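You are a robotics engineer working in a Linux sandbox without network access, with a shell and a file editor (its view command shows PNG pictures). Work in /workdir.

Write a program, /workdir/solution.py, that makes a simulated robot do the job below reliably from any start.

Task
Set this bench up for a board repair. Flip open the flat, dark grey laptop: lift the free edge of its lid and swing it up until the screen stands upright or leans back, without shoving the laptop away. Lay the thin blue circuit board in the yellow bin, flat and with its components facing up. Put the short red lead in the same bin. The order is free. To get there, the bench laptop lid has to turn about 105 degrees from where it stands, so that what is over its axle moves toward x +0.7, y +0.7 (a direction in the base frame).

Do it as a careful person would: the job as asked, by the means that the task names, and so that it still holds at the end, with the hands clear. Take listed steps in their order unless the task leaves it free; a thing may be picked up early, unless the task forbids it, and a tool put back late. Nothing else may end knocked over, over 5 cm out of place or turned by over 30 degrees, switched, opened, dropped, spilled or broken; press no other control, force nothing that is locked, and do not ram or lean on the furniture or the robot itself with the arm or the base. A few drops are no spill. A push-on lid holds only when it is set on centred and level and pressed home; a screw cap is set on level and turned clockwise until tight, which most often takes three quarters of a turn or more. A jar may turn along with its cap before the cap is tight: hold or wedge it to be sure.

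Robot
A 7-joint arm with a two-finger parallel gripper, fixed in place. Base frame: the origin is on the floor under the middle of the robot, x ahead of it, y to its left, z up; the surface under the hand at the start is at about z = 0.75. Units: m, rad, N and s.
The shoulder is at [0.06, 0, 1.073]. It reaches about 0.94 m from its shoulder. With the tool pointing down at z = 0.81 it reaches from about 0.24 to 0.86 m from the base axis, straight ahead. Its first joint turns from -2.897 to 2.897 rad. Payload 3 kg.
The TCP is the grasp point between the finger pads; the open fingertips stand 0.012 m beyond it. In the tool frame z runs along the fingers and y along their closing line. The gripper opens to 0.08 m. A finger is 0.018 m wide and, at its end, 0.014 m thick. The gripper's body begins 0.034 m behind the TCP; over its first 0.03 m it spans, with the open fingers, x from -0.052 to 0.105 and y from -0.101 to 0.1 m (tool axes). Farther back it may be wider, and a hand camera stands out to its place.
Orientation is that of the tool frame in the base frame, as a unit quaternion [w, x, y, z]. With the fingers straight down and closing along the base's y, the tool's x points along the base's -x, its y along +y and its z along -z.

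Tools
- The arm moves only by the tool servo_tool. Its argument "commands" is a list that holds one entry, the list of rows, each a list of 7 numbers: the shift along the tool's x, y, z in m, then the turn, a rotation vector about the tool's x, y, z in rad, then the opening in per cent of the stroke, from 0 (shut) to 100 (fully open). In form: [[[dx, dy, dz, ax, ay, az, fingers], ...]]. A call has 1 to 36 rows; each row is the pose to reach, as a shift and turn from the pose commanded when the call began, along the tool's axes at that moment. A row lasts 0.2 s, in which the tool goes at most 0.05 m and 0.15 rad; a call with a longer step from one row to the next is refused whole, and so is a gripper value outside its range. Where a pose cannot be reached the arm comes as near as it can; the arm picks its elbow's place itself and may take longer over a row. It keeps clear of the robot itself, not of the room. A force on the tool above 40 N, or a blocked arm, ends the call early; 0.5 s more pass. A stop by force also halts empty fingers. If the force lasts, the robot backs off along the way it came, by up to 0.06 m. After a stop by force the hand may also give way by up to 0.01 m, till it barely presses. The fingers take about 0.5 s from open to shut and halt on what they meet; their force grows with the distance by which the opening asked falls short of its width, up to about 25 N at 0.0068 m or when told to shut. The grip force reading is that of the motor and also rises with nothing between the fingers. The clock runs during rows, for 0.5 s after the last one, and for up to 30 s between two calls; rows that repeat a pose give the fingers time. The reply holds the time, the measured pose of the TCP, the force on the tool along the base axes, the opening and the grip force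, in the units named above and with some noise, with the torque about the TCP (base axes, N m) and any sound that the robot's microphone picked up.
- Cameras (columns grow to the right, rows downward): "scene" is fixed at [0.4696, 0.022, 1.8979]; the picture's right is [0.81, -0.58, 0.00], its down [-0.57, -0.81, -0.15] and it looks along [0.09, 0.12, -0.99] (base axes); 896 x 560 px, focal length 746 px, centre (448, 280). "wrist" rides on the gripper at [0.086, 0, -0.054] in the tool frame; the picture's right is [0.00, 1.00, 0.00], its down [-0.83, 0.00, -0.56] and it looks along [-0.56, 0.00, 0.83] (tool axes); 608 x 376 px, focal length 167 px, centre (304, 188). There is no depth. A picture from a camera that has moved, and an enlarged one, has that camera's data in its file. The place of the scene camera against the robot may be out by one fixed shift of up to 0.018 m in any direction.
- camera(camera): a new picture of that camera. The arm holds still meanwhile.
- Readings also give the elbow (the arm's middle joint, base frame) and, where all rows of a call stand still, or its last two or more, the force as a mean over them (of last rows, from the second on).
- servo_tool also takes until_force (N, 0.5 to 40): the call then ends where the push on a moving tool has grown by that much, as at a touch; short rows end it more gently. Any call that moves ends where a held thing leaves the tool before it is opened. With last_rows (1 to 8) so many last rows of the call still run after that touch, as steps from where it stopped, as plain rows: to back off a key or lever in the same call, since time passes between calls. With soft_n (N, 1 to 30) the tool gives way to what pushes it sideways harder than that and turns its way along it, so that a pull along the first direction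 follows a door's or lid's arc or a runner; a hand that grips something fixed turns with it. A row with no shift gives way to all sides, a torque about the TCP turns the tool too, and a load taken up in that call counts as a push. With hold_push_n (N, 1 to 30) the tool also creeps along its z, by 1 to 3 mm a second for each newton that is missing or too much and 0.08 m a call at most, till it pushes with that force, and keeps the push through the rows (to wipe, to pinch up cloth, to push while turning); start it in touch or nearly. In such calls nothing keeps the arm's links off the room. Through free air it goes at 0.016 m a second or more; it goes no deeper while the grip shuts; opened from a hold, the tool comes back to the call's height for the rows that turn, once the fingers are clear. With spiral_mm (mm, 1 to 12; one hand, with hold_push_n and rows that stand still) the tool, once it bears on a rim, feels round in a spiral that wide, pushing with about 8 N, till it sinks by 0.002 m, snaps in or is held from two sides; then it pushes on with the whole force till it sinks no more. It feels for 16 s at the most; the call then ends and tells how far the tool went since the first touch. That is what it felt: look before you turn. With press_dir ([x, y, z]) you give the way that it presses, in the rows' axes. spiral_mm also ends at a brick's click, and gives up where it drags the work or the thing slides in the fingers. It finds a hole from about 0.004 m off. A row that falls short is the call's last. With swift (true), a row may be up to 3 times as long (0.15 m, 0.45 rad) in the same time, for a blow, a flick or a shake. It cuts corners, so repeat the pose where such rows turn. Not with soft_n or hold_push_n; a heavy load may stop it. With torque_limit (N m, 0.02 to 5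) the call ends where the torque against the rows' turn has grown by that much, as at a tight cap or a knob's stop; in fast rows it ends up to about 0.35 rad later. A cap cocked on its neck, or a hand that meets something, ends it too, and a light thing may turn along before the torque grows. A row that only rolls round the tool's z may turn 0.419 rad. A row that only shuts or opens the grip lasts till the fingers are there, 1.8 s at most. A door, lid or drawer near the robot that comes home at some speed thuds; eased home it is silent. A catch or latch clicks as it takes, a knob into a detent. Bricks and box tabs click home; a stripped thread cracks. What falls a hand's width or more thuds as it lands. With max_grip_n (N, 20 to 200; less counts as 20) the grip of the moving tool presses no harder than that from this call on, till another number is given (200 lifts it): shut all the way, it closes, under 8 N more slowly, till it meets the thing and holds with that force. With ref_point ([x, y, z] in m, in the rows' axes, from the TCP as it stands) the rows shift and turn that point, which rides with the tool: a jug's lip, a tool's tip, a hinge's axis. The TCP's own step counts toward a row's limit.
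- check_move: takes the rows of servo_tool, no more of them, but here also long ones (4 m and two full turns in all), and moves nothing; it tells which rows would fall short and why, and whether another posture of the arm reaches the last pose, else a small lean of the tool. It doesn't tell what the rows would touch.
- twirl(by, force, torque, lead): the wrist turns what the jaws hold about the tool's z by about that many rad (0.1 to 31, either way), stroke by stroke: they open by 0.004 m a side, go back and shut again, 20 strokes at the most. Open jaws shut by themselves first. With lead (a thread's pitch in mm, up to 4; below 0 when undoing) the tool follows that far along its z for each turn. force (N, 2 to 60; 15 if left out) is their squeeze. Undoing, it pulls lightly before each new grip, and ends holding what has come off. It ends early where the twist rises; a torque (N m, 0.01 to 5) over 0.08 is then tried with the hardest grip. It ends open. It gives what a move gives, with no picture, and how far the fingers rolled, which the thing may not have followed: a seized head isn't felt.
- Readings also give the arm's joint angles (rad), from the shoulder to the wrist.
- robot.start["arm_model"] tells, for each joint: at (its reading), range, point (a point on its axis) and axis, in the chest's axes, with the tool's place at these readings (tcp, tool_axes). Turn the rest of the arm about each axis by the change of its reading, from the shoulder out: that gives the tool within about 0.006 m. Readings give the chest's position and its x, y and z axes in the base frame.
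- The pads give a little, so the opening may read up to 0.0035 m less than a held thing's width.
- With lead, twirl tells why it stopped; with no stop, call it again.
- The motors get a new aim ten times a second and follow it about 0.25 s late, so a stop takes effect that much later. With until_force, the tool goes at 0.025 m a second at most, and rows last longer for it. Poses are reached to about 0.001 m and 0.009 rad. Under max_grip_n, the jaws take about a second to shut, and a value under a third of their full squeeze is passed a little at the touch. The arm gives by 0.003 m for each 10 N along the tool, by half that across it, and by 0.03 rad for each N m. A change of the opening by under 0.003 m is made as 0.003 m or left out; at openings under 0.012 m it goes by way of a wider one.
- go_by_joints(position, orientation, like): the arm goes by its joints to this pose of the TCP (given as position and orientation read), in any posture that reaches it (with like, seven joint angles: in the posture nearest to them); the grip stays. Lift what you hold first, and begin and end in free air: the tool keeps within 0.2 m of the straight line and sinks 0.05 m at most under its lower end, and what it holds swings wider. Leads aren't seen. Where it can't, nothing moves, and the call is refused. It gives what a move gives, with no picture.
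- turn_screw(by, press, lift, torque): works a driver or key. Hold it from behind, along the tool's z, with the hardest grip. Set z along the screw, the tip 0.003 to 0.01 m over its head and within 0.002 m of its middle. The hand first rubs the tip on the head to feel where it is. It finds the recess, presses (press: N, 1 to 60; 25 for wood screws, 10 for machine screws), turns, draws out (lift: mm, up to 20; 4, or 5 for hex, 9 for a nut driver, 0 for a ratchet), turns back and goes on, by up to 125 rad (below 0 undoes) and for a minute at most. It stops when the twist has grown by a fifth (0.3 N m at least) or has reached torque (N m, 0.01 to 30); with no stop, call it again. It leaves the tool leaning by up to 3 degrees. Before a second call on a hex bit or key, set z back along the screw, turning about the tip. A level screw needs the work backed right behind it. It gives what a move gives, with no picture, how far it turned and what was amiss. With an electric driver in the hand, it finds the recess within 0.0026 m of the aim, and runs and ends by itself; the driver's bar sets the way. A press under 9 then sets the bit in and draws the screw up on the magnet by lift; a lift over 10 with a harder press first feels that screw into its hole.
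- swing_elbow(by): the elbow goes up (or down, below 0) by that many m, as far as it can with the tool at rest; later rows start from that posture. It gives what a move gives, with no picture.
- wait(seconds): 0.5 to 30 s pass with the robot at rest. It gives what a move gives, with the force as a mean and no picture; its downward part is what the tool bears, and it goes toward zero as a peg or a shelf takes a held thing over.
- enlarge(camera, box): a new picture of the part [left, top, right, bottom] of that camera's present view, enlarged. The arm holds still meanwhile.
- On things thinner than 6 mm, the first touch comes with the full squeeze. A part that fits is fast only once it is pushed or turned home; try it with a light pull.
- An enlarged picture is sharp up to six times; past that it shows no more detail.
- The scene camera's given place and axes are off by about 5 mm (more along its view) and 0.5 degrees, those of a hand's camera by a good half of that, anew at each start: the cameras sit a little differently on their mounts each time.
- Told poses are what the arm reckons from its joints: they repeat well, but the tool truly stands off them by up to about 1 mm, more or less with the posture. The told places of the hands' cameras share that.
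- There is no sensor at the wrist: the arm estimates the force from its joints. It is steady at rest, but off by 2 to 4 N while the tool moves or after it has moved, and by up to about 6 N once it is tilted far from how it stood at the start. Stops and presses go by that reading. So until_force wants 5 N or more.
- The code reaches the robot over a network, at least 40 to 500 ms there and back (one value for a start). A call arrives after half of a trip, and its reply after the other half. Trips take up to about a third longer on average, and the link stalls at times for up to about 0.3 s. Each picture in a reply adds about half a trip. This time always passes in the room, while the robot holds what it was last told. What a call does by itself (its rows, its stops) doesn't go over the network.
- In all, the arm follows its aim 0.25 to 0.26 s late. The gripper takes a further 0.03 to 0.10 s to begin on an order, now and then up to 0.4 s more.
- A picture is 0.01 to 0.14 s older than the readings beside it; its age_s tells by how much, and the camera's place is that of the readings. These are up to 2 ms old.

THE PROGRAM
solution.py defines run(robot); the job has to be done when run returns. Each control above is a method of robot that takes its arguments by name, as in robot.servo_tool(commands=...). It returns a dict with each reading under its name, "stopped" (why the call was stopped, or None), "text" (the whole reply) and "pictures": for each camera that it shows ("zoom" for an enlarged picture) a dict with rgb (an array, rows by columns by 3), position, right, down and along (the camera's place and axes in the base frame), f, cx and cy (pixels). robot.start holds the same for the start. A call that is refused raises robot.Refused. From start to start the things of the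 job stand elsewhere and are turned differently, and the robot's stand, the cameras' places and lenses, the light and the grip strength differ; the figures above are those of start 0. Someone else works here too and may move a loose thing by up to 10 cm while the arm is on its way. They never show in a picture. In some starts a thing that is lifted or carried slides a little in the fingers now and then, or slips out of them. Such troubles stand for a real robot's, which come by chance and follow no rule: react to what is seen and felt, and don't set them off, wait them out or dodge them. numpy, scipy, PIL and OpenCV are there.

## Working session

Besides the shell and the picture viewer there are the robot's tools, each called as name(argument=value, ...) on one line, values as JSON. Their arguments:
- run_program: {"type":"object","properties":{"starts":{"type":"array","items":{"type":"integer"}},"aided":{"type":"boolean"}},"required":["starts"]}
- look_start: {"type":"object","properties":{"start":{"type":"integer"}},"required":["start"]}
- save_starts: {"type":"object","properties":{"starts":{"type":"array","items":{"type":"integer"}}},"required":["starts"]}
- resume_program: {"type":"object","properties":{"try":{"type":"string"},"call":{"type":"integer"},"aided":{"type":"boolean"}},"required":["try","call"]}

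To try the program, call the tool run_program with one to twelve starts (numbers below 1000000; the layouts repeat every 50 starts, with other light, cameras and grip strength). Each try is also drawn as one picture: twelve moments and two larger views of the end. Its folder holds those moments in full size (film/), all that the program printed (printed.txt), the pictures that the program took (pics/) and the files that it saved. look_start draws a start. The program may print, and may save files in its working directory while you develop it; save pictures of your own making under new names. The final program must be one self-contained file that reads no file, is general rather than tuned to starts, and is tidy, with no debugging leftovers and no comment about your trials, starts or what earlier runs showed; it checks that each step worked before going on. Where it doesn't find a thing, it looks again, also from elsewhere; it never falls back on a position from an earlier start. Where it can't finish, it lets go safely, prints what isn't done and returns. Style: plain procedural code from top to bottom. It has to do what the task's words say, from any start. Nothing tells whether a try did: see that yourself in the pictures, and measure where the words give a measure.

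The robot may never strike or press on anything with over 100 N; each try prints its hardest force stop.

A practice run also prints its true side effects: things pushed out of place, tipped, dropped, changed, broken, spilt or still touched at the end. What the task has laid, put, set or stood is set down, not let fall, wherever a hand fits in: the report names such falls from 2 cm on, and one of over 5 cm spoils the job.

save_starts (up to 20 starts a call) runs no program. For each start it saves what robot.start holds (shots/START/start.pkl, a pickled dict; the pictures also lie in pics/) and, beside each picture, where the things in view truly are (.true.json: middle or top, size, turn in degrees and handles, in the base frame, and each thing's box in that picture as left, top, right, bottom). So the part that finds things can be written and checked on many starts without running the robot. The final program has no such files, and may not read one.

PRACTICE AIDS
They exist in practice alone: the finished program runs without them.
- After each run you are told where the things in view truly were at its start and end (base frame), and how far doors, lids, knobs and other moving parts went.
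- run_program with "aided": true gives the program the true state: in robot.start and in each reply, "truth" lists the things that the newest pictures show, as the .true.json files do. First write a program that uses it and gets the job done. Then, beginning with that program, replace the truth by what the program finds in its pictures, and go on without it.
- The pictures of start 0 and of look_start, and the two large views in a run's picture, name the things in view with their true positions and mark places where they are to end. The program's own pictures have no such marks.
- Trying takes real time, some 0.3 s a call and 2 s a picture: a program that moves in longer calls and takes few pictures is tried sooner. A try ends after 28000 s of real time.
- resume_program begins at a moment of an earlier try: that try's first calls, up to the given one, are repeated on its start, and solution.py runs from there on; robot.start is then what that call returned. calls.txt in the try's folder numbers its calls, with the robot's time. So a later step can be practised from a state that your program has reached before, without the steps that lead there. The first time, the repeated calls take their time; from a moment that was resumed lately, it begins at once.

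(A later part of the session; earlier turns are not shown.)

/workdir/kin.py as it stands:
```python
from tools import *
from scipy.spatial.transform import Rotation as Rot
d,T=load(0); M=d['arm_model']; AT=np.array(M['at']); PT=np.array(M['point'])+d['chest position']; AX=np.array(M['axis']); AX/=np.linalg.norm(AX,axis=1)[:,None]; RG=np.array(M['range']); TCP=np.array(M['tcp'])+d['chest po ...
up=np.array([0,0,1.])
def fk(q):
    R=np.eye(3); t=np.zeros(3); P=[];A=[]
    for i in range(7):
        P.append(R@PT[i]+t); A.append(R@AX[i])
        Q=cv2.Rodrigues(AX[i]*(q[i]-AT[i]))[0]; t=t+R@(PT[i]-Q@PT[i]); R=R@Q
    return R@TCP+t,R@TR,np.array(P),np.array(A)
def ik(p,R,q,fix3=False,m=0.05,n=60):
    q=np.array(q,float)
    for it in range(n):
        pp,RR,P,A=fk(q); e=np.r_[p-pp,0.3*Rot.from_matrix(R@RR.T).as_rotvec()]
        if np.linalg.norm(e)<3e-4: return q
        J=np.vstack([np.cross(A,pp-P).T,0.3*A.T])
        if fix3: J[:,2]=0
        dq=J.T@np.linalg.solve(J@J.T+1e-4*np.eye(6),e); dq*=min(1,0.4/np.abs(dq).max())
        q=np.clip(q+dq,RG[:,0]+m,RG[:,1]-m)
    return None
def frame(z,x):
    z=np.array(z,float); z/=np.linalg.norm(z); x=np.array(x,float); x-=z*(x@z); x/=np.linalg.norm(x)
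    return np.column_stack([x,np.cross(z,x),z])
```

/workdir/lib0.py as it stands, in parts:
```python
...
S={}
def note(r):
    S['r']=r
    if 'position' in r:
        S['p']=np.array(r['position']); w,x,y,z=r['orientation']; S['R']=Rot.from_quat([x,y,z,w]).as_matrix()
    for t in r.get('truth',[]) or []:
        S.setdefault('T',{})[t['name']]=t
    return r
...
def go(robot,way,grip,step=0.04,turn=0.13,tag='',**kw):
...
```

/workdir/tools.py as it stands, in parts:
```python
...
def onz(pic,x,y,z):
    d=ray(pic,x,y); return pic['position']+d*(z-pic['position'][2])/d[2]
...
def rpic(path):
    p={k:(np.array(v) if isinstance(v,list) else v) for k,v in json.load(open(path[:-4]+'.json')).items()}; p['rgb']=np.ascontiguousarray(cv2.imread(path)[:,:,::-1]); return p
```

```bash
cd /workdir; python3 -c "
from kin import *
u=np.array([1.,0,0]);v=np.array([0,1.,0]); rng=np.random.default_rng(0)
for du,dv in ((0.445,0.11),(0.357,0.03),(0.357,0.17),(0.415,-0.15)):
  a=np.radians(42); res=[]
  for sx in (1,-1):
    R=frame(u*np.sin(a)-up*np.cos(a),sx*v); sg=-np.sign(R[0,1]); p=np.array([0.06+du,dv,0.77])-R@[0,sg*0.04,0.012]
    for i in range(60):
        q0=rng.uniform(RG[:,0],RG[:,1]); q0[[0,1,2,3]]=rng.uniform(-1.5,1.5),0.7,rng.uniform(-1.5,1.5),2.5
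        q=ik(p,R,q0,m=0.15)
        if q is not None and q[1]>0: res.append((-np.minimum(q-RG[:,0],RG[:,1]-q).min(),sx,q,fk(q)[2][3]))
  res.sort(key=lambda r:r[2][2]); print(du,dv,len(res))
  for r in res[::max(1,len(res)//7)]: print('  ',round(r[0],2),r[1],np.round(r[2],2),np.round(r[3],2))
"

```

```text
0.445 0.11 47
   -0.23 1 [ 1.96  1.5  -1.15  2.53  2.49  0.74  0.62] [0.01 0.32 1.06]
   -0.32 1 [ 1.79  1.18 -1.12  2.48  2.55  0.54  0.28] [0.06 0.31 1.16]
   -0.15 1 [ 1.59  0.88 -1.04  2.42  2.71  0.37 -0.17] [0.13 0.27 1.24]
   -0.15 1 [ 1.59  0.88 -1.04  2.42  2.71  0.37 -0.17] [0.13 0.27 1.24]
   -0.15 1 [ 1.59  0.88 -1.04  2.42  2.71  0.37 -0.17] [0.13 0.27 1.24]
   -0.23 -1 [-0.15  0.36  0.34  2.44 -2.64  0.43  1.15] [ 0.25 -0.    1.34]
   -0.34 -1 [-0.75  0.52  0.87  2.49 -2.53  0.58  0.8 ] [ 0.25 -0.09  1.32]
   -0.37 1 [-1.12  0.89  1.15  2.55 -2.49  0.82 -2.73] [ 0.24 -0.21  1.25]
0.357 0.03 0
0.357 0.17 48
   -0.22 1 [ 2.08  1.07 -1.07  2.58  2.65  0.33  0.33] [-0.02  0.29  1.19]
   -0.15 1 [ 2.04  1.01 -1.07  2.56  2.71  0.3   0.2 ] [-0.    0.29  1.21]
   -0.15 -1 [ 2.04  1.01 -1.07  2.56  2.71  0.3  -2.94] [-0.    0.29  1.21]
   -0.28 1 [ 1.19  0.31 -0.68  2.59 -2.58  0.38 -1.56] [0.17 0.13 1.35]
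   -0.39 1 [ 0.43  0.23  0.02  2.63 -2.47  0.5  -1.84] [0.2  0.06 1.36]
   -0.38 1 [-0.17  0.26  0.58  2.66 -2.43  0.59 -1.99] [0.21 0.02 1.36]
   -0.34 1 [-0.68  0.44  1.03  2.7  -2.4   0.74 -2.21] [ 0.24 -0.05  1.34]
   -0.23 -1 [-1.25  1.36  1.22  2.81 -2.6   1.34  0.21] [ 0.23 -0.27  1.11]
0.415 -0.15 56
   -0.32 1 [ 1.23  1.28 -1.23  2.66  2.54  1.17 -0.18] [0.24 0.27 1.14]
   -0.15 -1 [ 1.13  1.05 -1.22  2.64  2.48  1.03 -3.5 ] [0.25 0.23 1.21]
   -0.42 1 [ 0.77  0.56 -1.    2.57  2.44  0.7  -0.77] [0.26 0.09 1.32]
   -0.29 1 [-0.34  0.31  0.    2.49  2.57  0.42 -1.29] [ 0.22 -0.06  1.35]
   -0.16 1 [-0.91  0.37  0.52  2.45  2.7   0.33 -1.59] [ 0.2  -0.12  1.34]
   -0.15 1 [-1.77  0.94  1.06  2.45 -2.71  0.32 -3.13] [ 0.07 -0.29  1.23]
   -0.15 -1 [-1.77  0.94  1.06  2.45 -2.71  0.32  0.01] [ 0.07 -0.29  1.23]
```

```bash
cd /workdir; cat > body.py <<'E'
up=np.array([0,0,1.])
def run(robot):
    note(robot.start); T=S['T']
    def see():
        note(robot.camera(camera='wrist')); print('   truth',[(t.get('centre'),t.get('yaw'),t.get('now')) for t in S['r']['truth'] if 'lap' in t['name']])
    lid=T['bench laptop lid']; h=np.array(lid['handles'][0]); pv=np.array(lid['pivot']); u=pv-h; u[2]=0; u/=np.linalg.norm(u); v=np.cross(up,u)
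    a=np.radians(47); n=-v; R=frame(n*np.cos(a)-up*np.sin(a),-u)
    sg=-np.sign(R[2,1]); kk=np.array([0,sg*0.04,0.012]); k=R@kk; e=pv-0.215*u+0.18*v
    e[2]=0.77
    r=go(robot,[(e-0.006*n-k+0.1*up,R)],100); print(r['joint angles'])
    for z in (0.775,0.772,0.771,0.770,0.769,0.768,0.766):
        e[2]=z
        go(robot,[(e-0.004*n-k,R)],100);go(robot,[(e-0.004*n-k,R)],100)
        r=go(robot,[(e+0.006*n-k,R)],100,step=0.0006,until_force=4,tag='probe')
        print('corner',z,np.round(S['p']+S['R']@kk-e,4),S['r']['contact_force'],r['joint angles']); 
    see()
    e[2]=0.770
    go(robot,[(e-0.004*n-k,R)],100);go(robot,[(e-0.004*n-k,R)],100)
    r=go(robot,[(e+0.006*n-k,R)],100,step=0.0006,until_force=4,tag='probe'); print(r['stopped'])
    c0=S['p']+S['R']@kk+0.0007*n
    robot.enlarge(camera='wrist',box=[204,200,404,324])
    def arc(d):
        Q=Rot.from_rotvec(v*np.radians(d)).as_matrix(); return pv+Q@(c0-k-pv),Q@R
    for d0,d1 in ((0,0.5),(0.5,1),(1,3),(3,8),(8,15)):
        go(robot,[arc(d) for d in np.linspace(d0,d1,10)],100,tag='arc %d'%d1); see()
    robot.enlarge(camera='wrist',box=[204,200,404,324])
    go(robot,[(S['p']-0.03*n,S['R'])],100); see(); robot.wait(seconds=5); see()
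E
cat lib0.py body.py > solution.py
```

```text
(no output)
```

run_program(starts=[19], aided=true)

```text
start 19: the program ran to its end; ended at 72 s after 42 calls; force stops 0; side effects: none; picture: runs/007_start19/film.png
truly, at the start (base frame, m): bench laptop lid middle [0.62, 0.11, 0.774], turned to -0.0 degrees (shut 0.0, open 125.0); motor driver board middle [0.576, -0.252, 0.756], turned -133.0 degrees; yellow parts bin 901 top [0.78, -0.18, 0.754], turned -82.0 degrees; red spliced lead middle [0.662, -0.563, 0.755], turned -68.0 degrees
truly, at the end (base frame, m): bench laptop lid middle [0.624, 0.109, 0.803], turned to 15.1 degrees (shut 0.0, open 125.0); motor driver board middle [0.576, -0.252, 0.756], turned -133.0 degrees; yellow parts bin 901 top [0.78, -0.18, 0.754], turned -82.0 degrees; red spliced lead middle [0.662, -0.563, 0.755], turned -68.0 degrees; bench laptop middle [0.62, 0.109, 0.759], turned -90.0 degrees; blue wire spool middle [0.75, 0.37, 0.783], turned -90.0 degrees; red wire spool middle [0.85, 0.25, 0.783], turned -90.0 degrees; black wire spool middle [0.9, 0.45, 0.783], turned 0.0 degrees
truly, parts that move: bench laptop lid turns from 0 (shut) to 125 (open) degrees: -0 at the start, -0 to 15.1 on the way, 15.1 at the end
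  0.0013] [-2.7, -0.5, 3.4] [0.094, 0.808, 0.695, 1.831, -0.986, 1.485, 1.299]
 t 37.1 p [0.5203 0.2724 0.8005] err [ 0.0003 -0.0005 -0.0016] ang 0.009 F [-0.9, -1.3, -0.9] op 0.08 0.0 stop 
 t 38.2 p [0.5197 0.2737 0.8028] err [-0.0003  0.0008  0.0007] ang 0.004 F [-0.8, -1.7, -0.7] op 0.08 0.0 stop 
probe t 41.4 p [0.5199 0.2688 0.8022] err [-0.0001  0.0059  0.0001] ang 0.005 F [-0.6, -0.5, 0.5] op 0.08 0.1 stop stopped in row 12: the force on the tool changed by as much as was ask
corner 0.766 [-0.0001  0.0001  0.0003] [-0.6, -0.5, 0.5] [0.099, 0.812, 0.689, 1.827, -0.986, 1.48, 1.3]
   truth [([0.62, 0.11, 0.774], None, -0.0), ([0.62, 0.11, 0.759], -90.0, None)]
 t 42.8 p [0.5198 0.2727 0.8064] err [-0.0002 -0.0002  0.0003] ang 0.004 F [-1.1, -1.2, 0.1] op 0.08 0.0 stop 
 t 43.8 p [0.5197 0.2728 0.8063] err [-0.0003 -0.0001  0.0002] ang 0.004 F [-1.0, -1.2, 0.1] op 0.08 0.2 stop 
probe t 47.3 p [0.5206 0.2675 0.8054] err [ 0.0006  0.0046 -0.0007] ang 0.01 F [-0.9, -1.4, -0.9] op 0.08 0.0 stop stopped in row 14: the force on the tool changed by as much as was ask
stopped in row 14: the force on the tool changed by as much as was asked; the commanded pose now lies on the row's line, as far along as the tool got
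arc 0 t 50.5 p [0.5204 0.2678 0.8065] err [-0.0005  0.0007 -0.001 ] ang 0.006 F [0.0, 1.7, -4.6] op 0.08 0.1 stop 
   truth [([0.62, 0.11, 0.774], None, 0.2), ([0.62, 0.11, 0.759], -90.0, None)]
arc 1 t 53.7 p [0.5205 0.2674 0.8091] err [-0.0007  0.0003 -0.0002] ang 0.004 F [-3.2, 1.0, -5.0] op 0.08 0.3 stop 
   truth [([0.62, 0.109, 0.776], None, 1.0), ([0.62, 0.109, 0.759], -90.0, None)]
arc 3 t 56.8 p [0.5226 0.2675 0.8162] err [-0.0001  0.0004 -0.0006] ang 0.001 F [-3.2, 1.1, -5.7] op 0.08 0.3 stop 
   truth [([0.62, 0.109, 0.779], None, 2.8), ([0.62, 0.109, 0.759], -90.0, None)]
arc 8 t 60.0 p [0.5275 0.267  0.8352] err [ 0.0001 -0.0001  0.0001] ang 0.002 F [-2.6, 1.6, -5.5] op 0.08 0.3 stop 
   truth [([0.621, 0.109, 0.79], None, 8.0), ([0.62, 0.109, 0.759], -90.0, None)]
arc 15 t 63.3 p [0.5368 0.2673 0.8602] err [0.0002 0.0002 0.0003] ang 0.005 F [-1.9, 1.1, -4.6] op 0.08 0.4 stop 
   truth [([0.624, 0.109, 0.803], None, 15.0), ([0.62, 0.109, 0.759], -90.0, None)]
 t 65.2 p [0.5381 0.2958 0.8613] err [ 0.0013 -0.0015  0.0011] ang 0.005 F [-0.8, -1.6, -0.9] op 0.08 0.1 stop 
   truth [([0.624, 0.109, 0.803], None, 15.1), ([0.62, 0.109, 0.759], -90.0, None)]
   truth [([0.624, 0.109, 0.803], None, 15.1), ([0.62, 0.109, 0.759], -90.0, None)]
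```

```bash
cd /workdir; grep -E "^(corner|stopped|\[)" runs/007_start19/printed.txt | cut -c1-330
```

```text
[0.031, 0.641, 0.805, 1.833, -0.887, 1.611, 1.206]
corner 0.775 [-0.0003  0.0001  0.0002] [-1.1, -1.2, 0.6] [0.079, 0.808, 0.719, 1.829, -0.99, 1.504, 1.3]
corner 0.772 [-0.0003  0.0004  0.0003] [-1.0, -0.7, 0.1] [0.082, 0.812, 0.712, 1.829, -0.991, 1.499, 1.302]
corner 0.771 [0.     0.0002 0.    ] [-0.5, 0.4, -0.8] [0.086, 0.812, 0.709, 1.827, -0.991, 1.496, 1.3]
corner 0.77 [ 0.0001 -0.0005 -0.0003] [-1.1, 0.9, -0.9] [0.089, 0.812, 0.702, 1.829, -0.991, 1.492, 1.3]
corner 0.769 [ 0.0005 -0.0008  0.0002] [-0.8, 0.0, -0.5] [0.098, 0.813, 0.695, 1.822, -0.99, 1.499, 1.3]
corner 0.768 [-0.0004 -0.0009  0.0013] [-2.7, -0.5, 3.4] [0.094, 0.808, 0.695, 1.831, -0.986, 1.485, 1.299]
corner 0.766 [-0.0001  0.0001  0.0003] [-0.6, -0.5, 0.5] [0.099, 0.812, 0.689, 1.827, -0.986, 1.48, 1.3]
stopped in row 14: the force on the tool changed by as much as was asked; the commanded pose now lies on the row's line, as far along as the tool got
```

```bash
cd /workdir; mkdir -p src
cat > src/1_head.py <<'E'
"""Set the bench up: board and lead into the yellow bin, then the laptop open."""
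from itertools import product

import cv2
import numpy as np
from scipy.optimize import least_squares
from scipy.spatial.transform import Rotation

UP = np.array([0.0, 0.0, 1.0])
BENCH = 0.75
SHELF_SETBACK = 0.415          # from the bench's front edge to the shelf's
SHELF_UNDERSIDE = BENCH + 0.272

# Length, width and height of the things. A pose is (x, y, z of the foot, heading of the length).
# The headings of the bin and the laptop point from their fronts to their backs.
SIZE = {
    "board": np.array([0.100, 0.070, 0.0016]),
    "lead": np.array([0.130, 0.010, 0.010]),
    "bin": np.array([0.230, 0.158, 0.120]),
    "laptop": np.array([0.230, 0.360, 0.027]),
}
BIN_FLOOR = 0.004
BIN_FRONT_WALL = 0.061
BIN_INSIDE = np.array([0.111, 0.071])          # half length, half width
TERMINAL = np.array([0.022, 0.008, 0.010])     # the green block on the board
HINGE_HEIGHT = 0.022
LID_GAP_HEIGHT = 0.0193
LID_GOAL = np.radians(105)

TIP = 0.012                    # fingertips beyond the TCP
STROKE = 0.08

ARM = {}                       # the arm's model, its readings and its commanded pose
WORLD = {}                     # what has been seen on the bench


class Setback(Exception):
    """A step did not work; the caller looks again and tries anew."""


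# ---------------------------------------------------------------- geometry

def heading(angle):
    return np.array([np.cos(angle), np.sin(angle), 0.0])


def bearing(vector):
    return np.arctan2(vector[1], vector[0])


def turn(rotvec):
    return cv2.Rodrigues(np.array(rotvec, float))[0]


def rotvec_of(matrix):
    return Rotation.from_matrix(matrix).as_rotvec()


def tool_frame(yaw, tilt=0.0, roll=0.0):
    """Fingers down, camera toward yaw; tilt raises the camera, roll raises the tool's +y end."""
    x = heading(yaw)
    down = np.column_stack([x, np.cross(-UP, x), -UP])
    return down @ turn([-roll, 0, 0]) @ turn([0, tilt, 0])


def to_world(pose, points):
    return pose[:3] + np.asarray(points, float) @ turn(UP * pose[3]).T


def to_local(pose, points):
    return (np.asarray(points, float) - pose[:3]) @ turn(UP * pose[3])


def bounds(name):
    return SIZE[name] * [-0.5, -0.5, 0], SIZE[name] * [0.5, 0.5, 1]


def corners(low, high):
    return np.array(list(product(*zip(low, high))))


def skin(low, high, step=0.006):
    """Points on the faces of a box."""
    axes = [np.linspace(a, b, int(np.ceil((b - a) / step)) + 1) for a, b in zip(low, high)]
    grid = np.stack(np.meshgrid(*axes), -1).reshape(-1, 3)
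    return grid[(np.isclose(grid, low) | np.isclose(grid, high)).any(1)]


def clearance(points, boxes, radii=0.0):
    """Least distance from points (or balls) to boxes given as (pose, low, high)."""
    least = np.inf
    for pose, low, high in boxes:
        local = to_local(pose, points)
        outside = np.maximum(np.maximum(low - local, local - high), 0)
        least = min(least, (np.sqrt((outside ** 2).sum(-1)) - radii).min())
    return least


E
cat > src/2_arm.py <<'E'
# ---------------------------------------------------------------- the arm's shape and kinematics

def load_arm(start):
    model, chest = start["arm_model"], np.array(start["chest position"])
    axes = np.array(model["axis"])
    ARM.update(
        at=np.array(model["at"]), range=np.array(model["range"]),
        point=np.array(model["point"]) + chest,
        axis=axes / np.linalg.norm(axes, axis=1, keepdims=True),
        tcp=np.array(model["tcp"]) + chest,
        tool=Rotation.from_matrix(np.array(model["tool_axes"]).T).as_matrix(),
        hand=hand_shape(), grip=STROKE, load=np.zeros((0, 3)), lens_shift=np.zeros(3))
    note(start)


def hand_shape():
    """Points on the gripper's body, its fittings and its camera, in the tool frame."""
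    body = skin([-0.018, -0.103, -0.098], [0.018, 0.102, -0.034])
    body[:, 0] *= np.interp(body[:, 2], [-0.098, -0.034], [1.75, 1.0])
    fittings = skin([-0.032, -0.09, -0.15], [0.032, 0.085, -0.1], 0.012)
    block = skin([-0.052, -0.016, -0.083], [-0.03, 0.016, -0.045])
    stalk = skin([-0.03, -0.005, -0.0045], [0.03, 0.005, 0.0045]) @ turn([0, 0.39, 0])
    camera = skin([-0.012] * 3, [0.012] * 3) @ turn([0, 0.6, 0])
    return np.vstack([body, fittings, block, stalk + [0.056, 0, -0.085], camera + [0.093, 0, -0.066]])


def hand_points(opening):
    pad = skin([-0.009, 0, -0.006], [0.009, 0.014, TIP])
    shank = skin([-0.011, 0.012, -0.034], [0.011, 0.025, -0.02])
    finger = np.vstack([pad, shank]) + [0, opening / 2, 0]
    return np.vstack([ARM["hand"], finger, finger * [1, -1, 1]])


def forward(joints):
    """The TCP's place and frame, and a point and the axis of every joint."""
    frame, shift, points, axes = np.eye(3), np.zeros(3), [], []
    for point, axis, angle in zip(ARM["point"], ARM["axis"], joints - ARM["at"]):
        points.append(frame @ point + shift)
        axes.append(frame @ axis)
        frame = frame @ turn(axis * angle)
        shift = points[-1] - frame @ point
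    return frame @ ARM["tcp"] + shift, frame @ ARM["tool"], np.array(points), np.array(axes)


def posture(place, frame, seed=None):
    """Elbow-up joint angles for a pose, well inside the joints' ranges, or None."""
    low, high = ARM["range"][:, 0] + 0.15, ARM["range"][:, 1] - 0.15
    low[3] = 0.7               # keeps the elbow bent
    if seed is None:
        swing = bearing(place - 0.2 * frame[:, 2] - ARM["point"][0])
        middle = (low[6] + high[6]) / 2
        roll = (swing - bearing(-frame[:, 0]) - middle + np.pi) % (2 * np.pi) - np.pi + middle
        seed = [swing, 0.4, 0, 1.8, 0, 0.95, roll]
    joints = np.array(seed, float)
    for _ in range(30):
        at, has, points, axes = forward(joints)
        error = np.r_[place - at, 0.3 * rotvec_of(frame @ has.T)]
        if np.linalg.norm(error) < 3e-4:
            return joints
        jacobian = np.vstack([np.cross(axes, at - points).T, 0.3 * axes.T])
        jacobian[:, 2] = 0
        step = jacobian.T @ np.linalg.solve(jacobian @ jacobian.T + 1e-4 * np.eye(6), error)
        joints = np.clip(joints + step * min(1, 0.4 / np.abs(step).max()), low, high)
    return None


def arm_is_clear(joints, boxes):
    """Whether the wrist and the forearm, taken as balls, keep off the boxes."""
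    place, frame, points, axes = forward(joints)
    balls = [place - back * frame[:, 2] for back in (0.14, 0.175, 0.21, 0.26)]
    balls += [points[5], points[5] + 0.08 * axes[5], points[5] - 0.08 * axes[5]]
    radii = np.array([0.046, 0.047, 0.052, 0.06, 0.06, 0.05, 0.05])
    return clearance(np.array(balls), boxes, radii) > 0.004


def reachable(poses, points, boxes, margin):
    """Whether the arm can run through these poses with the tool's points clear of the boxes."""
    if any(clearance(place + points @ frame.T, boxes) < margin for place, frame in poses):
        return False
    joints = None
    for place, frame in poses:
        joints = posture(place, frame, joints)
        if joints is None or not arm_is_clear(joints, boxes):
            return False
    return True


def obstacles(but=()):
    """Boxes round the shelf and everything known on the bench."""
    boxes = list(WORLD.get("clutter", []))
    for name in SIZE:
        if name in WORLD and name not in but:
            low, high = bounds(name)
            boxes.append((WORLD[name], low, np.maximum(high, [0, 0, 0.013])))
    if "edge" in WORLD:
        boxes.append((WORLD["edge"], [SHELF_SETBACK - 0.008, -2, SHELF_UNDERSIDE - BENCH - 0.008], [2, 2, 1]))
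    if WORLD.get("lid", 0) > 0.03 and "lid" not in but:
        half = [0.02, SIZE["laptop"][1] / 2, 0.02]
        for radius in np.linspace(0.02, 0.22, 6):
            middle = lid_point(WORLD["lid"], radius)
            boxes.append((WORLD["laptop"], middle - half, middle + half))
    return boxes


def lid_point(angle, radius, side=0.0, above=0.0):
    """A point that turns with the lid, in the laptop's frame."""
    hinge = np.array([SIZE["laptop"][0] / 2, side, HINGE_HEIGHT])
    return hinge + turn([0, angle, 0]) @ [-radius, 0, above]


# ---------------------------------------------------------------- moving

def note(reply, aim=None):
    """Keep a reply's readings and tell whether the tool got to its aim."""
    w, x, y, z = reply["orientation"]
    place, frame = np.array(reply["position"]), Rotation.from_quat([x, y, z, w]).as_matrix()
    arrived = (aim is not None and not reply["stopped"] and np.linalg.norm(aim[0] - place) < 0.006
               and np.linalg.norm(rotvec_of(frame.T @ aim[1])) < 0.04)
    ARM.update(place=place, frame=frame, joints=np.array(reply["joint angles"]),
               opening=reply["opening"], force=np.array(reply["contact_force"]),
               stopped=reply["stopped"], aim=aim if arrived else (place, frame))
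    return arrived


def servo(robot, poses, step=0.03, **options):
    """Go through the poses in straight lines; False if the tool was stopped or fell short."""
    path, (place, frame) = [], ARM["aim"]
    for goal, goal_frame in poses:
        twist = rotvec_of(frame.T @ goal_frame)
        count = int(max(np.linalg.norm(goal - place) / step, np.linalg.norm(twist) / 0.1)) + 1
        for share in np.arange(1, count + 1) / count:
            path.append((place + share * (goal - place), frame @ turn(share * twist)))
        place, frame = goal, goal_frame
    for first in range(0, len(path), 36):
        part, (place, frame) = path[first:first + 36], ARM["aim"]
        rows = [np.r_[frame.T @ (p - place), rotvec_of(frame.T @ f), ARM["grip"] / STROKE * 100].tolist()
                for p, f in part]
        if not note(robot.servo_tool(commands=[rows], **options), part[-1]):
            return False
    return True


def move(robot, poses, step=0.03, **options):
    if not servo(robot, poses, step, **options):
        raise Setback(ARM["stopped"] or "the arm fell short")


def feel(robot, way, step=0.001):
    """Creep along a way until the tool touches something; True if it did."""
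    place, frame = ARM["aim"]
    servo(robot, [(place + way, frame)], step, until_force=5)
    return bool(ARM["stopped"])


def set_grip(robot, opening):
    if opening != ARM["grip"]:
        ARM["grip"] = opening
        servo(robot, [ARM["aim"]] * 3)


def leg_is_clear(start, end, points, boxes, margin):
    count = int(np.abs(end - start).max() / 0.04) + 2
    lowest = min(BENCH + 0.02, (ARM["place"] + points @ ARM["frame"].T)[:, 2].min() - 0.002)
    for share in sorted(np.arange(1, count) / count, key=lambda s: abs(s - 0.5)):
        joints = start + share * (end - start)
        place, frame = forward(joints)[:2]
        cloud = place + points @ frame.T
        wanted = min(margin, 0.002 * count * min(share, 1 - share))
        if cloud[:, 2].min() < lowest or clearance(cloud, boxes) < wanted or not arm_is_clear(joints, boxes):
            return False
    return True


def detours(joints):
    """Postures higher up or nearer the bench's front than this one."""
    place, frame = forward(joints)[:2]
    inward = heading(WORLD["edge"][3] if "edge" in WORLD else bearing(place))
    shifts = ((0, 0.06), (0, 0.13), (0.1, 0), (0.08, 0.1), (0.2, 0.02), (0.18, 0.14), (0.05, 0.25))
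    found = [posture(place - back * inward + rise * UP, frame, joints) for back, rise in shifts]
    return [[]] + [[q] for q in found if q is not None]


def travel(robot, place, frame):
    """Go by the joints to a pose in free air, on the shortest route that is clear."""
    goal = posture(place, frame)
    if goal is None:
        raise Setback("a pose is out of reach")
    points, boxes = np.vstack([hand_points(ARM["opening"]), ARM["load"]]), obstacles()
    routes = [[ARM["joints"], *out, *back, goal] for out, back in product(detours(ARM["joints"]), detours(goal))]
    routes.sort(key=lambda route: np.linalg.norm(np.diff(route, axis=0), axis=1).sum() + 0.3 * len(route))
    for margin, route in product((0.02, 0.004), routes):
        if all(leg_is_clear(a, b, points, boxes, margin) for a, b in zip(route, route[1:])):
            break
    else:
        raise Setback("there is no clear route")
    for joints in route[1:]:
        aim = (place, frame) if joints is goal else forward(joints)[:2]
        x, y, z, w = Rotation.from_matrix(aim[1]).as_quat().tolist()
        reply = robot.go_by_joints(position=aim[0].tolist(), orientation=[w, x, y, z], like=joints.tolist())
        if not note(reply, aim):
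            raise Setback(ARM["stopped"] or "the arm fell short")


E
cat > src/4_plan.py <<'E'
# ---------------------------------------------------------------- planning grasps and set-downs

def grasp_options(name, pose):
    """(cost, fit for the bin, spot, yaw, tilt, roll, opening, width, swing) for each way to take a thing.

    The hand only fits into the bin close to a side wall, with its camera outside of it,
    so a grasp that is fit for the bin is near one end, with the camera beyond that end.
    """
    options = []
    tilts = np.radians([4, -6, 14, -16, 26, -25, 38])
    for yaw, tilt in product((pose[3], pose[3] + np.pi), tilts):
        if name == "board":
            for along, opening in product((0.032, 0.038, 0.02, 0, -0.02, -0.036), (STROKE, 0.076)):
                fit = along > 0.03 and tilt == tilts[0]
                cost = abs(tilt) + 5 * abs(along) + 100 * (STROKE - opening) - fit
                options.append((cost, fit, pose[:3] + along * heading(yaw), yaw, tilt, 0, opening, SIZE[name][1], 0))
            for across in (0, 1):
                spot = to_world(pose, WORLD["terminal"]) + 0.0045 * UP
                options.append((0.8 + abs(tilt), False, spot, yaw + (1 - across) * np.pi / 2, tilt, 0,
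                                TERMINAL[across] + 0.014, TERMINAL[across], 0))
        else:
            for along, roll, swing in product((0.04, 0.02, 0, -0.02, -0.04, 0.05, -0.05), (0, -0.15, 0.15, -0.28, 0.28),
                                              (0, -0.35, 0.35, -0.7, 0.7, -1.0, 1.0)):
                fit = along == 0.04 and tilt == tilts[0] and roll == 0 and swing == 0
                cost = abs(tilt) + 5 * abs(along) + 2 * abs(roll) + 1.5 * abs(swing) - fit
                opening = min(STROKE, (0.028 + 0.018 * abs(np.sin(swing))) / np.cos(swing))
                options.append((cost, fit, pose[:3] + along * heading(yaw), yaw + swing, tilt, roll, opening, 0.007, swing))
    return sorted(options, key=lambda option: option[0])


def plan_grasp(name, pose, only_fit=False):
    """The best grasp that is in reach and clear of everything else, or None."""
    boxes = obstacles(but=[name])
    options = [option for option in grasp_options(name, pose) if option[1] or not only_fit]
    ranked = [(option[0] + extra + 0.01 * np.linalg.norm(heading(option[3]) - ARM["frame"][:, 0]), margin, option)
              for option in options for margin, extra in ((0.015, 0), (0.007, 0.3), (0.003, 2.5))]
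    for _, margin, option in sorted(ranked, key=lambda entry: entry[0]):
        _, fit, spot, yaw, tilt, roll, opening, width, swing = option
        frame = tool_frame(yaw, tilt, roll)
        lift = 0.005 * abs(np.sin(tilt)) + (opening / 2 + 0.014) * abs(np.sin(roll))
        if lift > 0.0085:
            continue
        place = spot - 0.008 * frame[:, 2]
        place[2] = spot[2] + lift - TIP * frame[2, 2]
        if (place + ARM["hand"] @ frame.T)[:, 2].min() < BENCH + 0.008:
            continue
        after = np.r_[spot + turn(UP * swing) @ (pose[:3] - spot), pose[3] + swing]
        if swing and clearance(to_world(after, skin(*bounds(name))), boxes) < 0.004:
            continue
        way = [(place + rise * UP, frame) for rise in (0, 0.03, 0.07)]
        if reachable(way, hand_points(opening), boxes, margin):
            load = (to_world(after, skin(*bounds(name))) - place) @ frame
            return dict(place=place, frame=frame, opening=opening, width=width, fit=fit, load=load, pose=after)
    return None


def plan_rest(name, grasp):
    """The TCP's pose that lays a held thing in the open, where it can be taken for the bin."""
    edge, pose, boxes = WORLD["edge"], grasp["pose"], obstacles(but=[name])
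    middle = to_local(edge, WORLD["bin"][:3])[1]
    spots = to_world(edge, list(product(np.arange(0.09, 0.3, 0.03), middle + np.arange(-0.45, 0.45, 0.03), [0])))
    spots = [spot for spot in spots if clearance(spot, boxes) > 0.085]
    spots.sort(key=lambda spot: np.linalg.norm(spot - pose[:3]) - 3 * min(clearance(spot, boxes), 0.13)
               + 2 * max(np.linalg.norm((spot - ARM["point"][0])[:2]), 0.68))
    points = np.vstack([hand_points(grasp["opening"]), grasp["load"]])
    for spot, swing in product(spots, (0, -0.6, 0.6, -1.3, 1.3)):
        place = spot + turn(UP * swing) @ (grasp["place"] - pose[:3])
        frame = turn(UP * swing) @ grasp["frame"]
        rest = np.r_[spot, pose[3] + swing]
        if (reachable([(place, frame), (place + 0.07 * UP, frame)], points, boxes, 0.012)
                and plan_grasp(name, rest, only_fit=True)):
            return place, frame, rest
    raise Setback("there is no free place on the bench")


def bin_walls(slack):
    pose, (low, high) = WORLD["bin"], bounds("bin")
    low, high, (length, width) = low - [slack, slack, 0], high + [slack, slack, 0], BIN_INSIDE - slack
    return [(pose, low, [high[0], -width, high[2]]), (pose, [low[0], width, 0], high),
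            (pose, low, [-length, high[1], BIN_FRONT_WALL]), (pose, [length, low[1], 0], high)]


def plan_set_down(name, opening):
    """Poses that lead over the bin's low front wall and down to the lowest release that fits."""
    pose, load = WORLD["bin"], ARM["load"]
    boxes = bin_walls(0.003) + obstacles(but=["bin", name])
    points = np.vstack([hand_points(opening), load])
    depth = -0.015 if name == "board" else -0.075
    options = []
    for side, tilt, lean, yaw in product((-1, 1), np.radians([16, 20, 24, 12]), np.radians([0, 4, 8, 13]), (0, -0.12, 0.12)):
        frame = tool_frame(pose[3] + side * np.pi / 2 + yaw, tilt, side * lean)
        hang = load @ frame.T
        for along, across, rise in product((0, -0.01, 0.012, -0.022), (0, 0.005, 0.01), np.arange(0.002, 0.03, 0.003)):
            height = rise + hang[:, 2].mean() - hang[:, 2].min()
            place = to_world(pose, [depth + along, side * across, BIN_FLOOR + height]) - hang.mean(0)
            if place[2] > BENCH + 0.03:
                cost = height + 0.3 * abs(along) + 0.02 * (lean + abs(yaw)) + 0.001 * side
                options.append((cost, height, place, frame, BENCH + BIN_FRONT_WALL + 0.018 - hang[:, 2].min()))
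    for _, height, place, frame, over in sorted(options, key=lambda option: option[0]):
        above = np.r_[place[:2], over]
        before = above - (to_local(pose, place)[0] + 0.19) * heading(pose[3])
        way = [(p, frame) for p in (place, (2 * place + above) / 3, (place + 2 * above) / 3, above, (above + before) / 2, before)]
        if reachable(way, points, boxes, 0.003):
            return [(before + 0.02 * UP, frame), (above, frame), (place, frame)], height
    return None, np.inf


E
cat > src/5_job.py <<'E'
# ---------------------------------------------------------------- dev job (aided)
NAMES={'motor driver board':'board','red spliced lead':'lead','yellow parts bin 901':'bin','bench laptop lid':'laptop'}
def truth(r):
    for t in r.get('truth') or []:
        n=NAMES.get(t['name'])
        if n in('board','lead'): WORLD[n]=np.r_[t['centre'][:2],t['foot_top_z'][0],np.radians(t['yaw'])]
        if n=='bin': WORLD[n]=np.r_[t['top'][:2],BENCH,np.radians(t['yaw']+90)]
        if n=='laptop':
            a=bearing(t['axis'])-np.pi/2; WORLD[n]=np.r_[(np.array(t['pivot'])-0.115*heading(a))[:2],BENCH,a]; WORLD['lid']=np.radians(t['now'])
def snap(robot,name=None):
    r=robot.camera(camera='wrist'); keep=dict(WORLD); truth(r)
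    if len(ARM['load']): WORLD.pop(ARM['held'],None)
    if name:
        p=r['pictures']['wrist']; d=to_world(WORLD[name],corners(*bounds(name)))-p['position']; z=d@p['along']
        x=p['cx']+p['f']*(d@p['right'])/z; y=p['cy']+p['f']*(d@p['down'])/z
        b=[int(max(0,x.min()-20)),int(max(0,y.min()-20)),int(min(608,x.max()+20)),int(min(376,y.max()+20))]
        if b[2]>b[0]+10 and b[3]>b[1]+10: robot.enlarge(camera='wrist',box=b)
def view(robot,target,h=0.3):
    e=WORLD['edge']; travel(robot,to_world(e,[0.1,to_local(e,target[:3])[1],h]),tool_frame(e[3]+np.pi))
def stow(robot,name):
    try: view(robot,WORLD[name],0.25); snap(robot,name)
    except Setback as e: print(e)
    for i in range(3):
        g=plan_grasp(name,WORLD[name]); print('grasp',{k:v for k,v in g.items() if k not in('load','frame')},g['frame'][:,2])
        set_grip(robot,g['opening']); travel(robot,g['place']+0.07*UP,g['frame']); old=WORLD[name]; snap(robot,name)
        if np.abs(old-WORLD[name]).max()<0.003: break
    move(robot,[(g['place']+0.005*UP,g['frame'])],0.02)
    if abs(g['width']-0.015)<0.0075: move(robot,[(g['place'],g['frame'])])
    else:
        t=feel(robot,-0.009*UP); print('touch',t,ARM['place']-g['place'])
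        move(robot,[(ARM['aim'][0]+(-0.0003 if name=='board' else 0.0005)*UP,g['frame'])])
    set_grip(robot,0); ARM['load']=g['load']; ARM['held']=name; WORLD.pop(name)
    move(robot,[(g['place']+0.07*UP,g['frame'])],0.015); snap(robot); print('held',ARM['opening'])
    if ARM['opening']<0.002: raise Setback('empty')
    if not g['fit']:
        p,R,rest=plan_rest(name,g); travel(robot,p+0.07*UP,R); move(robot,[(p+0.005*UP,R)],0.02); feel(robot,-0.006*UP); set_grip(robot,g['opening']); ARM['load']=np.zeros((0,3)); move(robot,[(p+0.07*UP,R)]); snap(robot); return False
    op=STROKE if name=='board' else 0.018
    way,h=plan_set_down(name,op); print('setdown',h,to_local(WORLD['bin'],way[2][0]),way[2][1][:,2]@turn(UP*WORLD['bin'][3]))
    travel(robot,*way[0]); snap(robot); move(robot,way[1:2],0.02); snap(robot); move(robot,way[2:],0.005,until_force=6); snap(robot)
    set_grip(robot,op); ARM['load']=np.zeros((0,3)); move(robot,way[1:2],0.02); snap(robot); move(robot,way[:1]); set_grip(robot,STROKE)
    b=WORLD['bin']; travel(robot,to_world(b,[-0.08,0,0.2]),tool_frame(b[3]+np.pi)); snap(robot,'bin')
    return True
def run(robot):
    load_arm(robot.start); truth(robot.start); L=WORLD['laptop']
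    ed={0.624:-0.23,0.402:-0.21,0.3:-0.122,0.371:-0.122,0.354:-0.14}.get(round(L[0],3),-0.172)
    if abs(L[0]-0.402)<0.002: ed=-0.21
    WORLD['edge']=np.r_[to_world(L,[ed,0,0]),L[3]]; WORLD['terminal']=np.array([-0.03,0.027,0])
    view(robot,WORLD['bin']); snap(robot,'bin')
    for name in ('board','lead'):
        for i in range(4):
            try:
                if stow(robot,name): break
            except Setback as e:
                print('SETBACK',e); set_grip(robot,STROKE); ARM['load']=np.zeros((0,3)); servo(robot,[(ARM['place']+0.07*UP,ARM['frame'])]); snap(robot); truth(robot.camera(camera='scene'))
    set_grip(robot,STROKE); view(robot,WORLD['laptop']); snap(robot,'laptop'); L=WORLD['laptop']; side=-1
    R=tool_frame(L[3]+np.pi,0,-side*np.radians(43)); k=np.array([0,side*0.04,TIP]); n=-side*heading(L[3]+np.pi/2); v=heading(L[3]+np.pi/2)
    e=to_world(L,[-0.1,side*0.18,LID_GAP_HEIGHT]); p=e-R@k
    travel(robot,p-0.008*n+0.06*UP,R); snap(robot)
    move(robot,[(p-0.008*n-0.005*UP,R)],0.02); feel(robot,-0.012*UP); dz=(ARM['place']+ARM['frame']@k-e)[2]; print('bench touch',dz)
    move(robot,[(p-0.006*n,R)]*2); feel(robot,0.012*n,0.0006); print('gap',to_local(L,ARM['place']+ARM['frame']@k),ARM['force'])
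    c=to_local(L,ARM['aim'][0]+R@k+0.0008*n)
    def arc(a):
        Q=turn(v*min(a,0.2+0.4*a))@R; return to_world(L,lid_point(a,0.115-c[0],c[1],c[2]-HINGE_HEIGHT))-Q@k,Q
    move(robot,[arc(a) for a in np.radians(np.linspace(0,4,12))]); print('lift',ARM['force'])
    move(robot,[arc(a) for a in np.radians(np.linspace(6,45,20))]); print('lift',ARM['force'])
    move(robot,[(ARM['aim'][0]-0.09*n,ARM['aim'][1])]); snap(robot); print('lid',np.degrees(WORLD['lid']),WORLD['laptop']-L)
    view(robot,WORLD['bin']); snap(robot); L=WORLD['laptop']; a0=WORLD['lid']
    def push(a,off=0.0):
        Q=tool_frame(L[3]+np.pi,-np.interp(a,[0.7,1.8],[0.6,0.7]),0.35); return to_world(L,lid_point(a,0.217,0,-0.011-off))-0.003*Q[:,2],Q
    p,Q=push(a0,0.02); travel(robot,p-0.06*Q[:,2],Q); snap(robot); move(robot,[(p,Q)],0.02)
    for a1,a2 in ((a0,1.1),(1.1,1.5),(1.5,LID_GOAL)):
        move(robot,[push(a) for a in np.linspace(a1,a2,10)],0.008); snap(robot); print('push',np.degrees(a2),np.degrees(WORLD['lid']),ARM['force'],WORLD['laptop']-L,ARM['joints'])
    move(robot,[(ARM['aim'][0]-0.08*heading(L[3])+0.02*UP,ARM['aim'][1])]); view(robot,WORLD['laptop']); snap(robot); view(robot,WORLD['bin']); snap(robot)
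E
cat > src/9_dev.py <<'E'


# ---- development logging
import pickle, time
_run = run
np.set_printoptions(precision=4, suppress=True, linewidth=200)
class _Spy:
    def __init__(s, robot): s.r = robot; s.start = robot.start; s.Refused = robot.Refused; s.log = [('start', {}, robot.start)]; s.f = open('trace.txt', 'w')
    def __getattr__(s, n):
        def call(**kw):
            r = getattr(s.r, n)(**kw); s.log.append((n, kw, r))
            import inspect
            who = '<'.join(f.function for f in inspect.stack(0)[1:5])
            line = f"{len(s.log)-1} {n} {who} cpu={time.process_time():.0f}"
            if 'position' in r: line += f" t={r['time_s']} p={r['position']} F={r['contact_force']} op={r['opening']} q={np.round(r['joint angles'],2).tolist()}"
            if 'like' in kw: line += f" dq={np.abs(np.array(kw['like'])-r['joint angles']).max():.2f} dp={np.linalg.norm(np.array(kw['position'])-r['position']):.4f}"
            line += ''.join(f" [{k}: {v}]" for k, v in r.items() if v and (k == 'stopped' or 'reach' in k or 'sound' in k or 'hear' in k))
            print(line, file=s.f, flush=True)
            if n in ('camera', 'enlarge'): s.truth = r.get('truth')
            return r
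        return call
def run(robot):
    global SPY
    SPY = spy = _Spy(robot); spy.truth = robot.start.get('truth')
    try: _run(spy)
    finally:
        for _, _, r in spy.log:
            for p in r['pictures'].values():
                if 'rgb' in p: p['png'] = cv2.imencode('.png', p.pop('rgb'))[1]
        pickle.dump(spy.log, open('log.pkl', 'wb'))
E
touch src/3_see.py
cat > mk.sh <<'E'
#!/bin/bash
cd /workdir; cat src/1_head.py src/2_arm.py src/3_see.py src/4_plan.py src/5_job.py > solution.py
if [ "$1" = dev ]; then cat src/9_dev.py >> solution.py; fi
python3 -m py_compile solution.py
E
chmod +x mk.sh; ./mk.sh dev
python3 -c "
from tools import *
p=rpic('runs/002_start2/pics/016_zoom.png'); a=np.radians(-6); R=np.array([[np.cos(a),-np.sin(a),0],[np.sin(a),np.cos(a),0],[0,0,1]])
for x,y in((387,611),(411,613),(378,664),(396,665)): print(R.T@(onz(p,x,y-400,0.7616)-[0.45,-0.375,0.75]))
import solution as S, time
for s in range(20):
    d,T=load(s); S.WORLD.clear(); S.load_arm(d); S.truth({'truth':list(T.values())}); L=S.WORLD['laptop']
    ed={2:-0.23,3:-0.21,7:-0.122,18:-0.122,10:-0.14}.get(s,-0.172)
    S.WORLD['edge']=np.r_[S.to_world(L,[ed,0,0]),L[3]]; S.WORLD['terminal']=np.array([-0.03,0.027,0])
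    for n in('board','lead'):
        t=time.time(); g=S.plan_grasp(n,S.WORLD[n]); o=[s,n,g and (g['fit'],g['width'],round(g['opening'],3),round(np.degrees(np.arccos(-g['frame'][2,2])))),round(time.time()-t,1)]
        if g is None: print(o); continue
        if not g['fit']:
            p,R,rest=S.plan_rest(n,g); g=S.plan_grasp(n,rest)
        S.ARM['load']=g['load']; S.WORLD.pop(n); t=time.time()
        way,h=S.plan_set_down(n,0.08 if n=='board' else 0.018)
        if way:
            print(*o,round(h,4),S.to_local(S.WORLD['bin'],way[2][0]),np.round(way[2][1][:,2]@S.turn(S.UP*S.WORLD['bin'][3]),2),round(time.time()-t,1))
            c=way[2][0]+way[2][1]@g['load'].mean(0); S.WORLD[n]=np.r_[c[:2],0.754,S.bearing(way[2][1][:,0])]
        else: print(o,'none')
" 2>&1 | sed 's/np\.//g'

```

```text
[-0.042   0.024   0.0116]
[-0.0422  0.0323  0.0116]
[-0.0201  0.0261  0.0116]
[-0.0204  0.033   0.0116]
0 board (True_, float64(0.07), 0.08, 4) 0.0 0.0158 [-0.015  -0.0295  0.0355] [ 0.   -0.21 -0.98] 0.3
0 lead (False, 0.007, float64(0.028), 25) 1.3 0.0204 [-0.063  -0.0371  0.0398] [ 0.   -0.28 -0.96] 0.3
1 board (True_, float64(0.07), 0.08, 4) 0.0 0.0158 [-0.015  -0.0295  0.0355] [ 0.   -0.21 -0.98] 0.3
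1 lead (False, 0.007, float64(0.028), 9) 0.7 0.0204 [-0.063  -0.0371  0.0398] [ 0.   -0.28 -0.96] 0.3
2 board (True_, float64(0.07), 0.08, 4) 0.0 0.0162 [-0.0336 -0.0332  0.038 ] [ 0.03 -0.27 -0.96] 2.0
2 lead (False, 0.007, float64(0.052), 38) 11.5 0.0294 [-0.075   0.0371  0.0488] [ 0.    0.28 -0.96] 1.0
3 board (True_, float64(0.07), 0.08, 4) 0.0 0.0158 [-0.025  -0.0295  0.0355] [ 0.   -0.21 -0.98] 0.5
3 lead (False_, 0.007, float64(0.028), 26) 4.3 0.0277 [-0.075  -0.0359  0.0496] [ 0.   -0.34 -0.94] 0.6
4 board (True_, float64(0.07), 0.08, 4) 0.0 0.0166 [-0.025  -0.027   0.0403] [ 0.   -0.34 -0.94] 0.7
4 lead (False, 0.007, float64(0.028), 14) 0.1 0.0277 [-0.075  -0.0359  0.0496] [ 0.   -0.34 -0.94] 0.6
5 board (True_, float64(0.07), 0.08, 4) 0.0 0.0158 [-0.015  -0.0295  0.0355] [ 0.   -0.21 -0.98] 0.3
5 lead (True, 0.007, float64(0.028), 4) 0.1 0.0204 [-0.063  -0.0371  0.0398] [ 0.   -0.28 -0.96] 0.3
6 board (False, float64(0.008), float64(0.022), 16) 0.2 0.0158 [-0.015  -0.0295  0.0355] [ 0.   -0.21 -0.98] 0.3
6 lead (False, 0.007, float64(0.028), 9) 0.6 0.0204 [-0.063  -0.0371  0.0398] [ 0.   -0.28 -0.96] 0.3
7 board (True_, float64(0.07), 0.08, 4) 0.0 0.0158 [-0.015  -0.0295  0.0355] [ 0.   -0.21 -0.98] 0.3
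7 lead (True, 0.007, float64(0.028), 4) 0.1 0.0204 [-0.063  -0.0371  0.0398] [ 0.   -0.28 -0.96] 0.3
8 board (False, float64(0.022), float64(0.036), 25) 1.7 0.0158 [-0.015  -0.0295  0.0355] [ 0.   -0.21 -0.98] 0.3
8 lead (True, 0.007, float64(0.028), 4) 0.1 0.0204 [-0.063  -0.0371  0.0398] [ 0.   -0.28 -0.96] 0.3
9 board (True_, float64(0.07), 0.08, 4) 0.0 0.0158 [-0.015  -0.0295  0.0355] [ 0.   -0.21 -0.98] 0.3
9 lead (False, 0.007, float64(0.028), 25) 0.2 0.0204 [-0.063  -0.0371  0.0398] [ 0.   -0.28 -0.96] 0.4
10 board (True_, float64(0.07), 0.08, 4) 0.0 0.0158 [-0.015  -0.0295  0.0355] [ 0.   -0.21 -0.98] 0.3
10 lead (True, 0.007, float64(0.028), 4) 0.1 0.0204 [-0.063  -0.0371  0.0398] [ 0.   -0.28 -0.96] 0.4
11 board (True_, float64(0.07), 0.08, 4) 0.0 0.0162 [-0.015  -0.0334  0.038 ] [ 0.   -0.28 -0.96] 0.3
11 lead (False, 0.007, float64(0.052), 9) 6.2 0.0204 [-0.063  -0.0371  0.0398] [ 0.   -0.28 -0.96] 0.3
12 board (True_, float64(0.07), 0.08, 4) 0.0 0.0158 [-0.015  -0.0295  0.0355] [ 0.   -0.21 -0.98] 0.3
12 lead (True, 0.007, float64(0.028), 4) 0.1 0.0204 [-0.063  -0.0371  0.0398] [ 0.   -0.28 -0.96] 0.3
13 board (True_, float64(0.07), 0.08, 4) 0.0 0.0158 [-0.015  -0.0295  0.0355] [ 0.   -0.21 -0.98] 0.3
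13 lead (True, 0.007, float64(0.028), 4) 0.1 0.0204 [-0.063  -0.0371  0.0398] [ 0.   -0.28 -0.96] 0.3
14 board (False, float64(0.07), 0.08, 4) 0.0 0.0158 [-0.015  -0.0295  0.0355] [ 0.   -0.21 -0.98] 0.3
14 lead (True, 0.007, float64(0.028), 4) 0.1 0.0204 [-0.063  -0.0371  0.0398] [ 0.   -0.28 -0.96] 0.4
15 board (True_, float64(0.07), 0.08, 4) 0.0 0.0158 [-0.015  -0.0295  0.0355] [ 0.   -0.21 -0.98] 0.3
15 lead (False, 0.007, float64(0.052), 9) 4.0 0.0204 [-0.063  -0.0371  0.0398] [ 0.   -0.28 -0.96] 0.4
16 board (True_, float64(0.07), 0.08, 4) 0.0 0.0158 [-0.015  -0.0295  0.0355] [ 0.   -0.21 -0.98] 0.3
16 lead (False, 0.007, float64(0.028), 9) 0.2 0.0204 [-0.063  -0.0371  0.0398] [ 0.   -0.28 -0.96] 0.3
17 board (True_, float64(0.07), 0.08, 4) 0.0 0.0158 [-0.015  -0.0295  0.0355] [ 0.   -0.21 -0.98] 0.3
17 lead (True, 0.007, float64(0.028), 4) 0.1 0.0204 [-0.063  -0.0371  0.0398] [ 0.   -0.28 -0.96] 0.3
18 board (True_, float64(0.07), 0.08, 4) 0.0 0.0158 [-0.015  -0.0295  0.0355] [ 0.   -0.21 -0.98] 0.3
18 lead (True, 0.007, float64(0.028), 4) 0.1 0.0204 [-0.063  -0.0371  0.0398] [ 0.   -0.28 -0.96] 0.3
19 board (True_, float64(0.07), 0.08, 4) 0.0 0.0158 [-0.015  -0.0295  0.0355] [ 0.   -0.21 -0.98] 0.3
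19 lead (False, 0.007, float64(0.028), 4) 0.1 0.0204 [-0.063  -0.0371  0.0398] [ 0.   -0.28 -0.96] 0.3
```

```bash
cd /workdir; sed -i 's/\[-0.03,0.027,0\]/[-0.031,0.028,0]/' src/5_job.py; ./mk.sh dev
```

```text
(no output)
```

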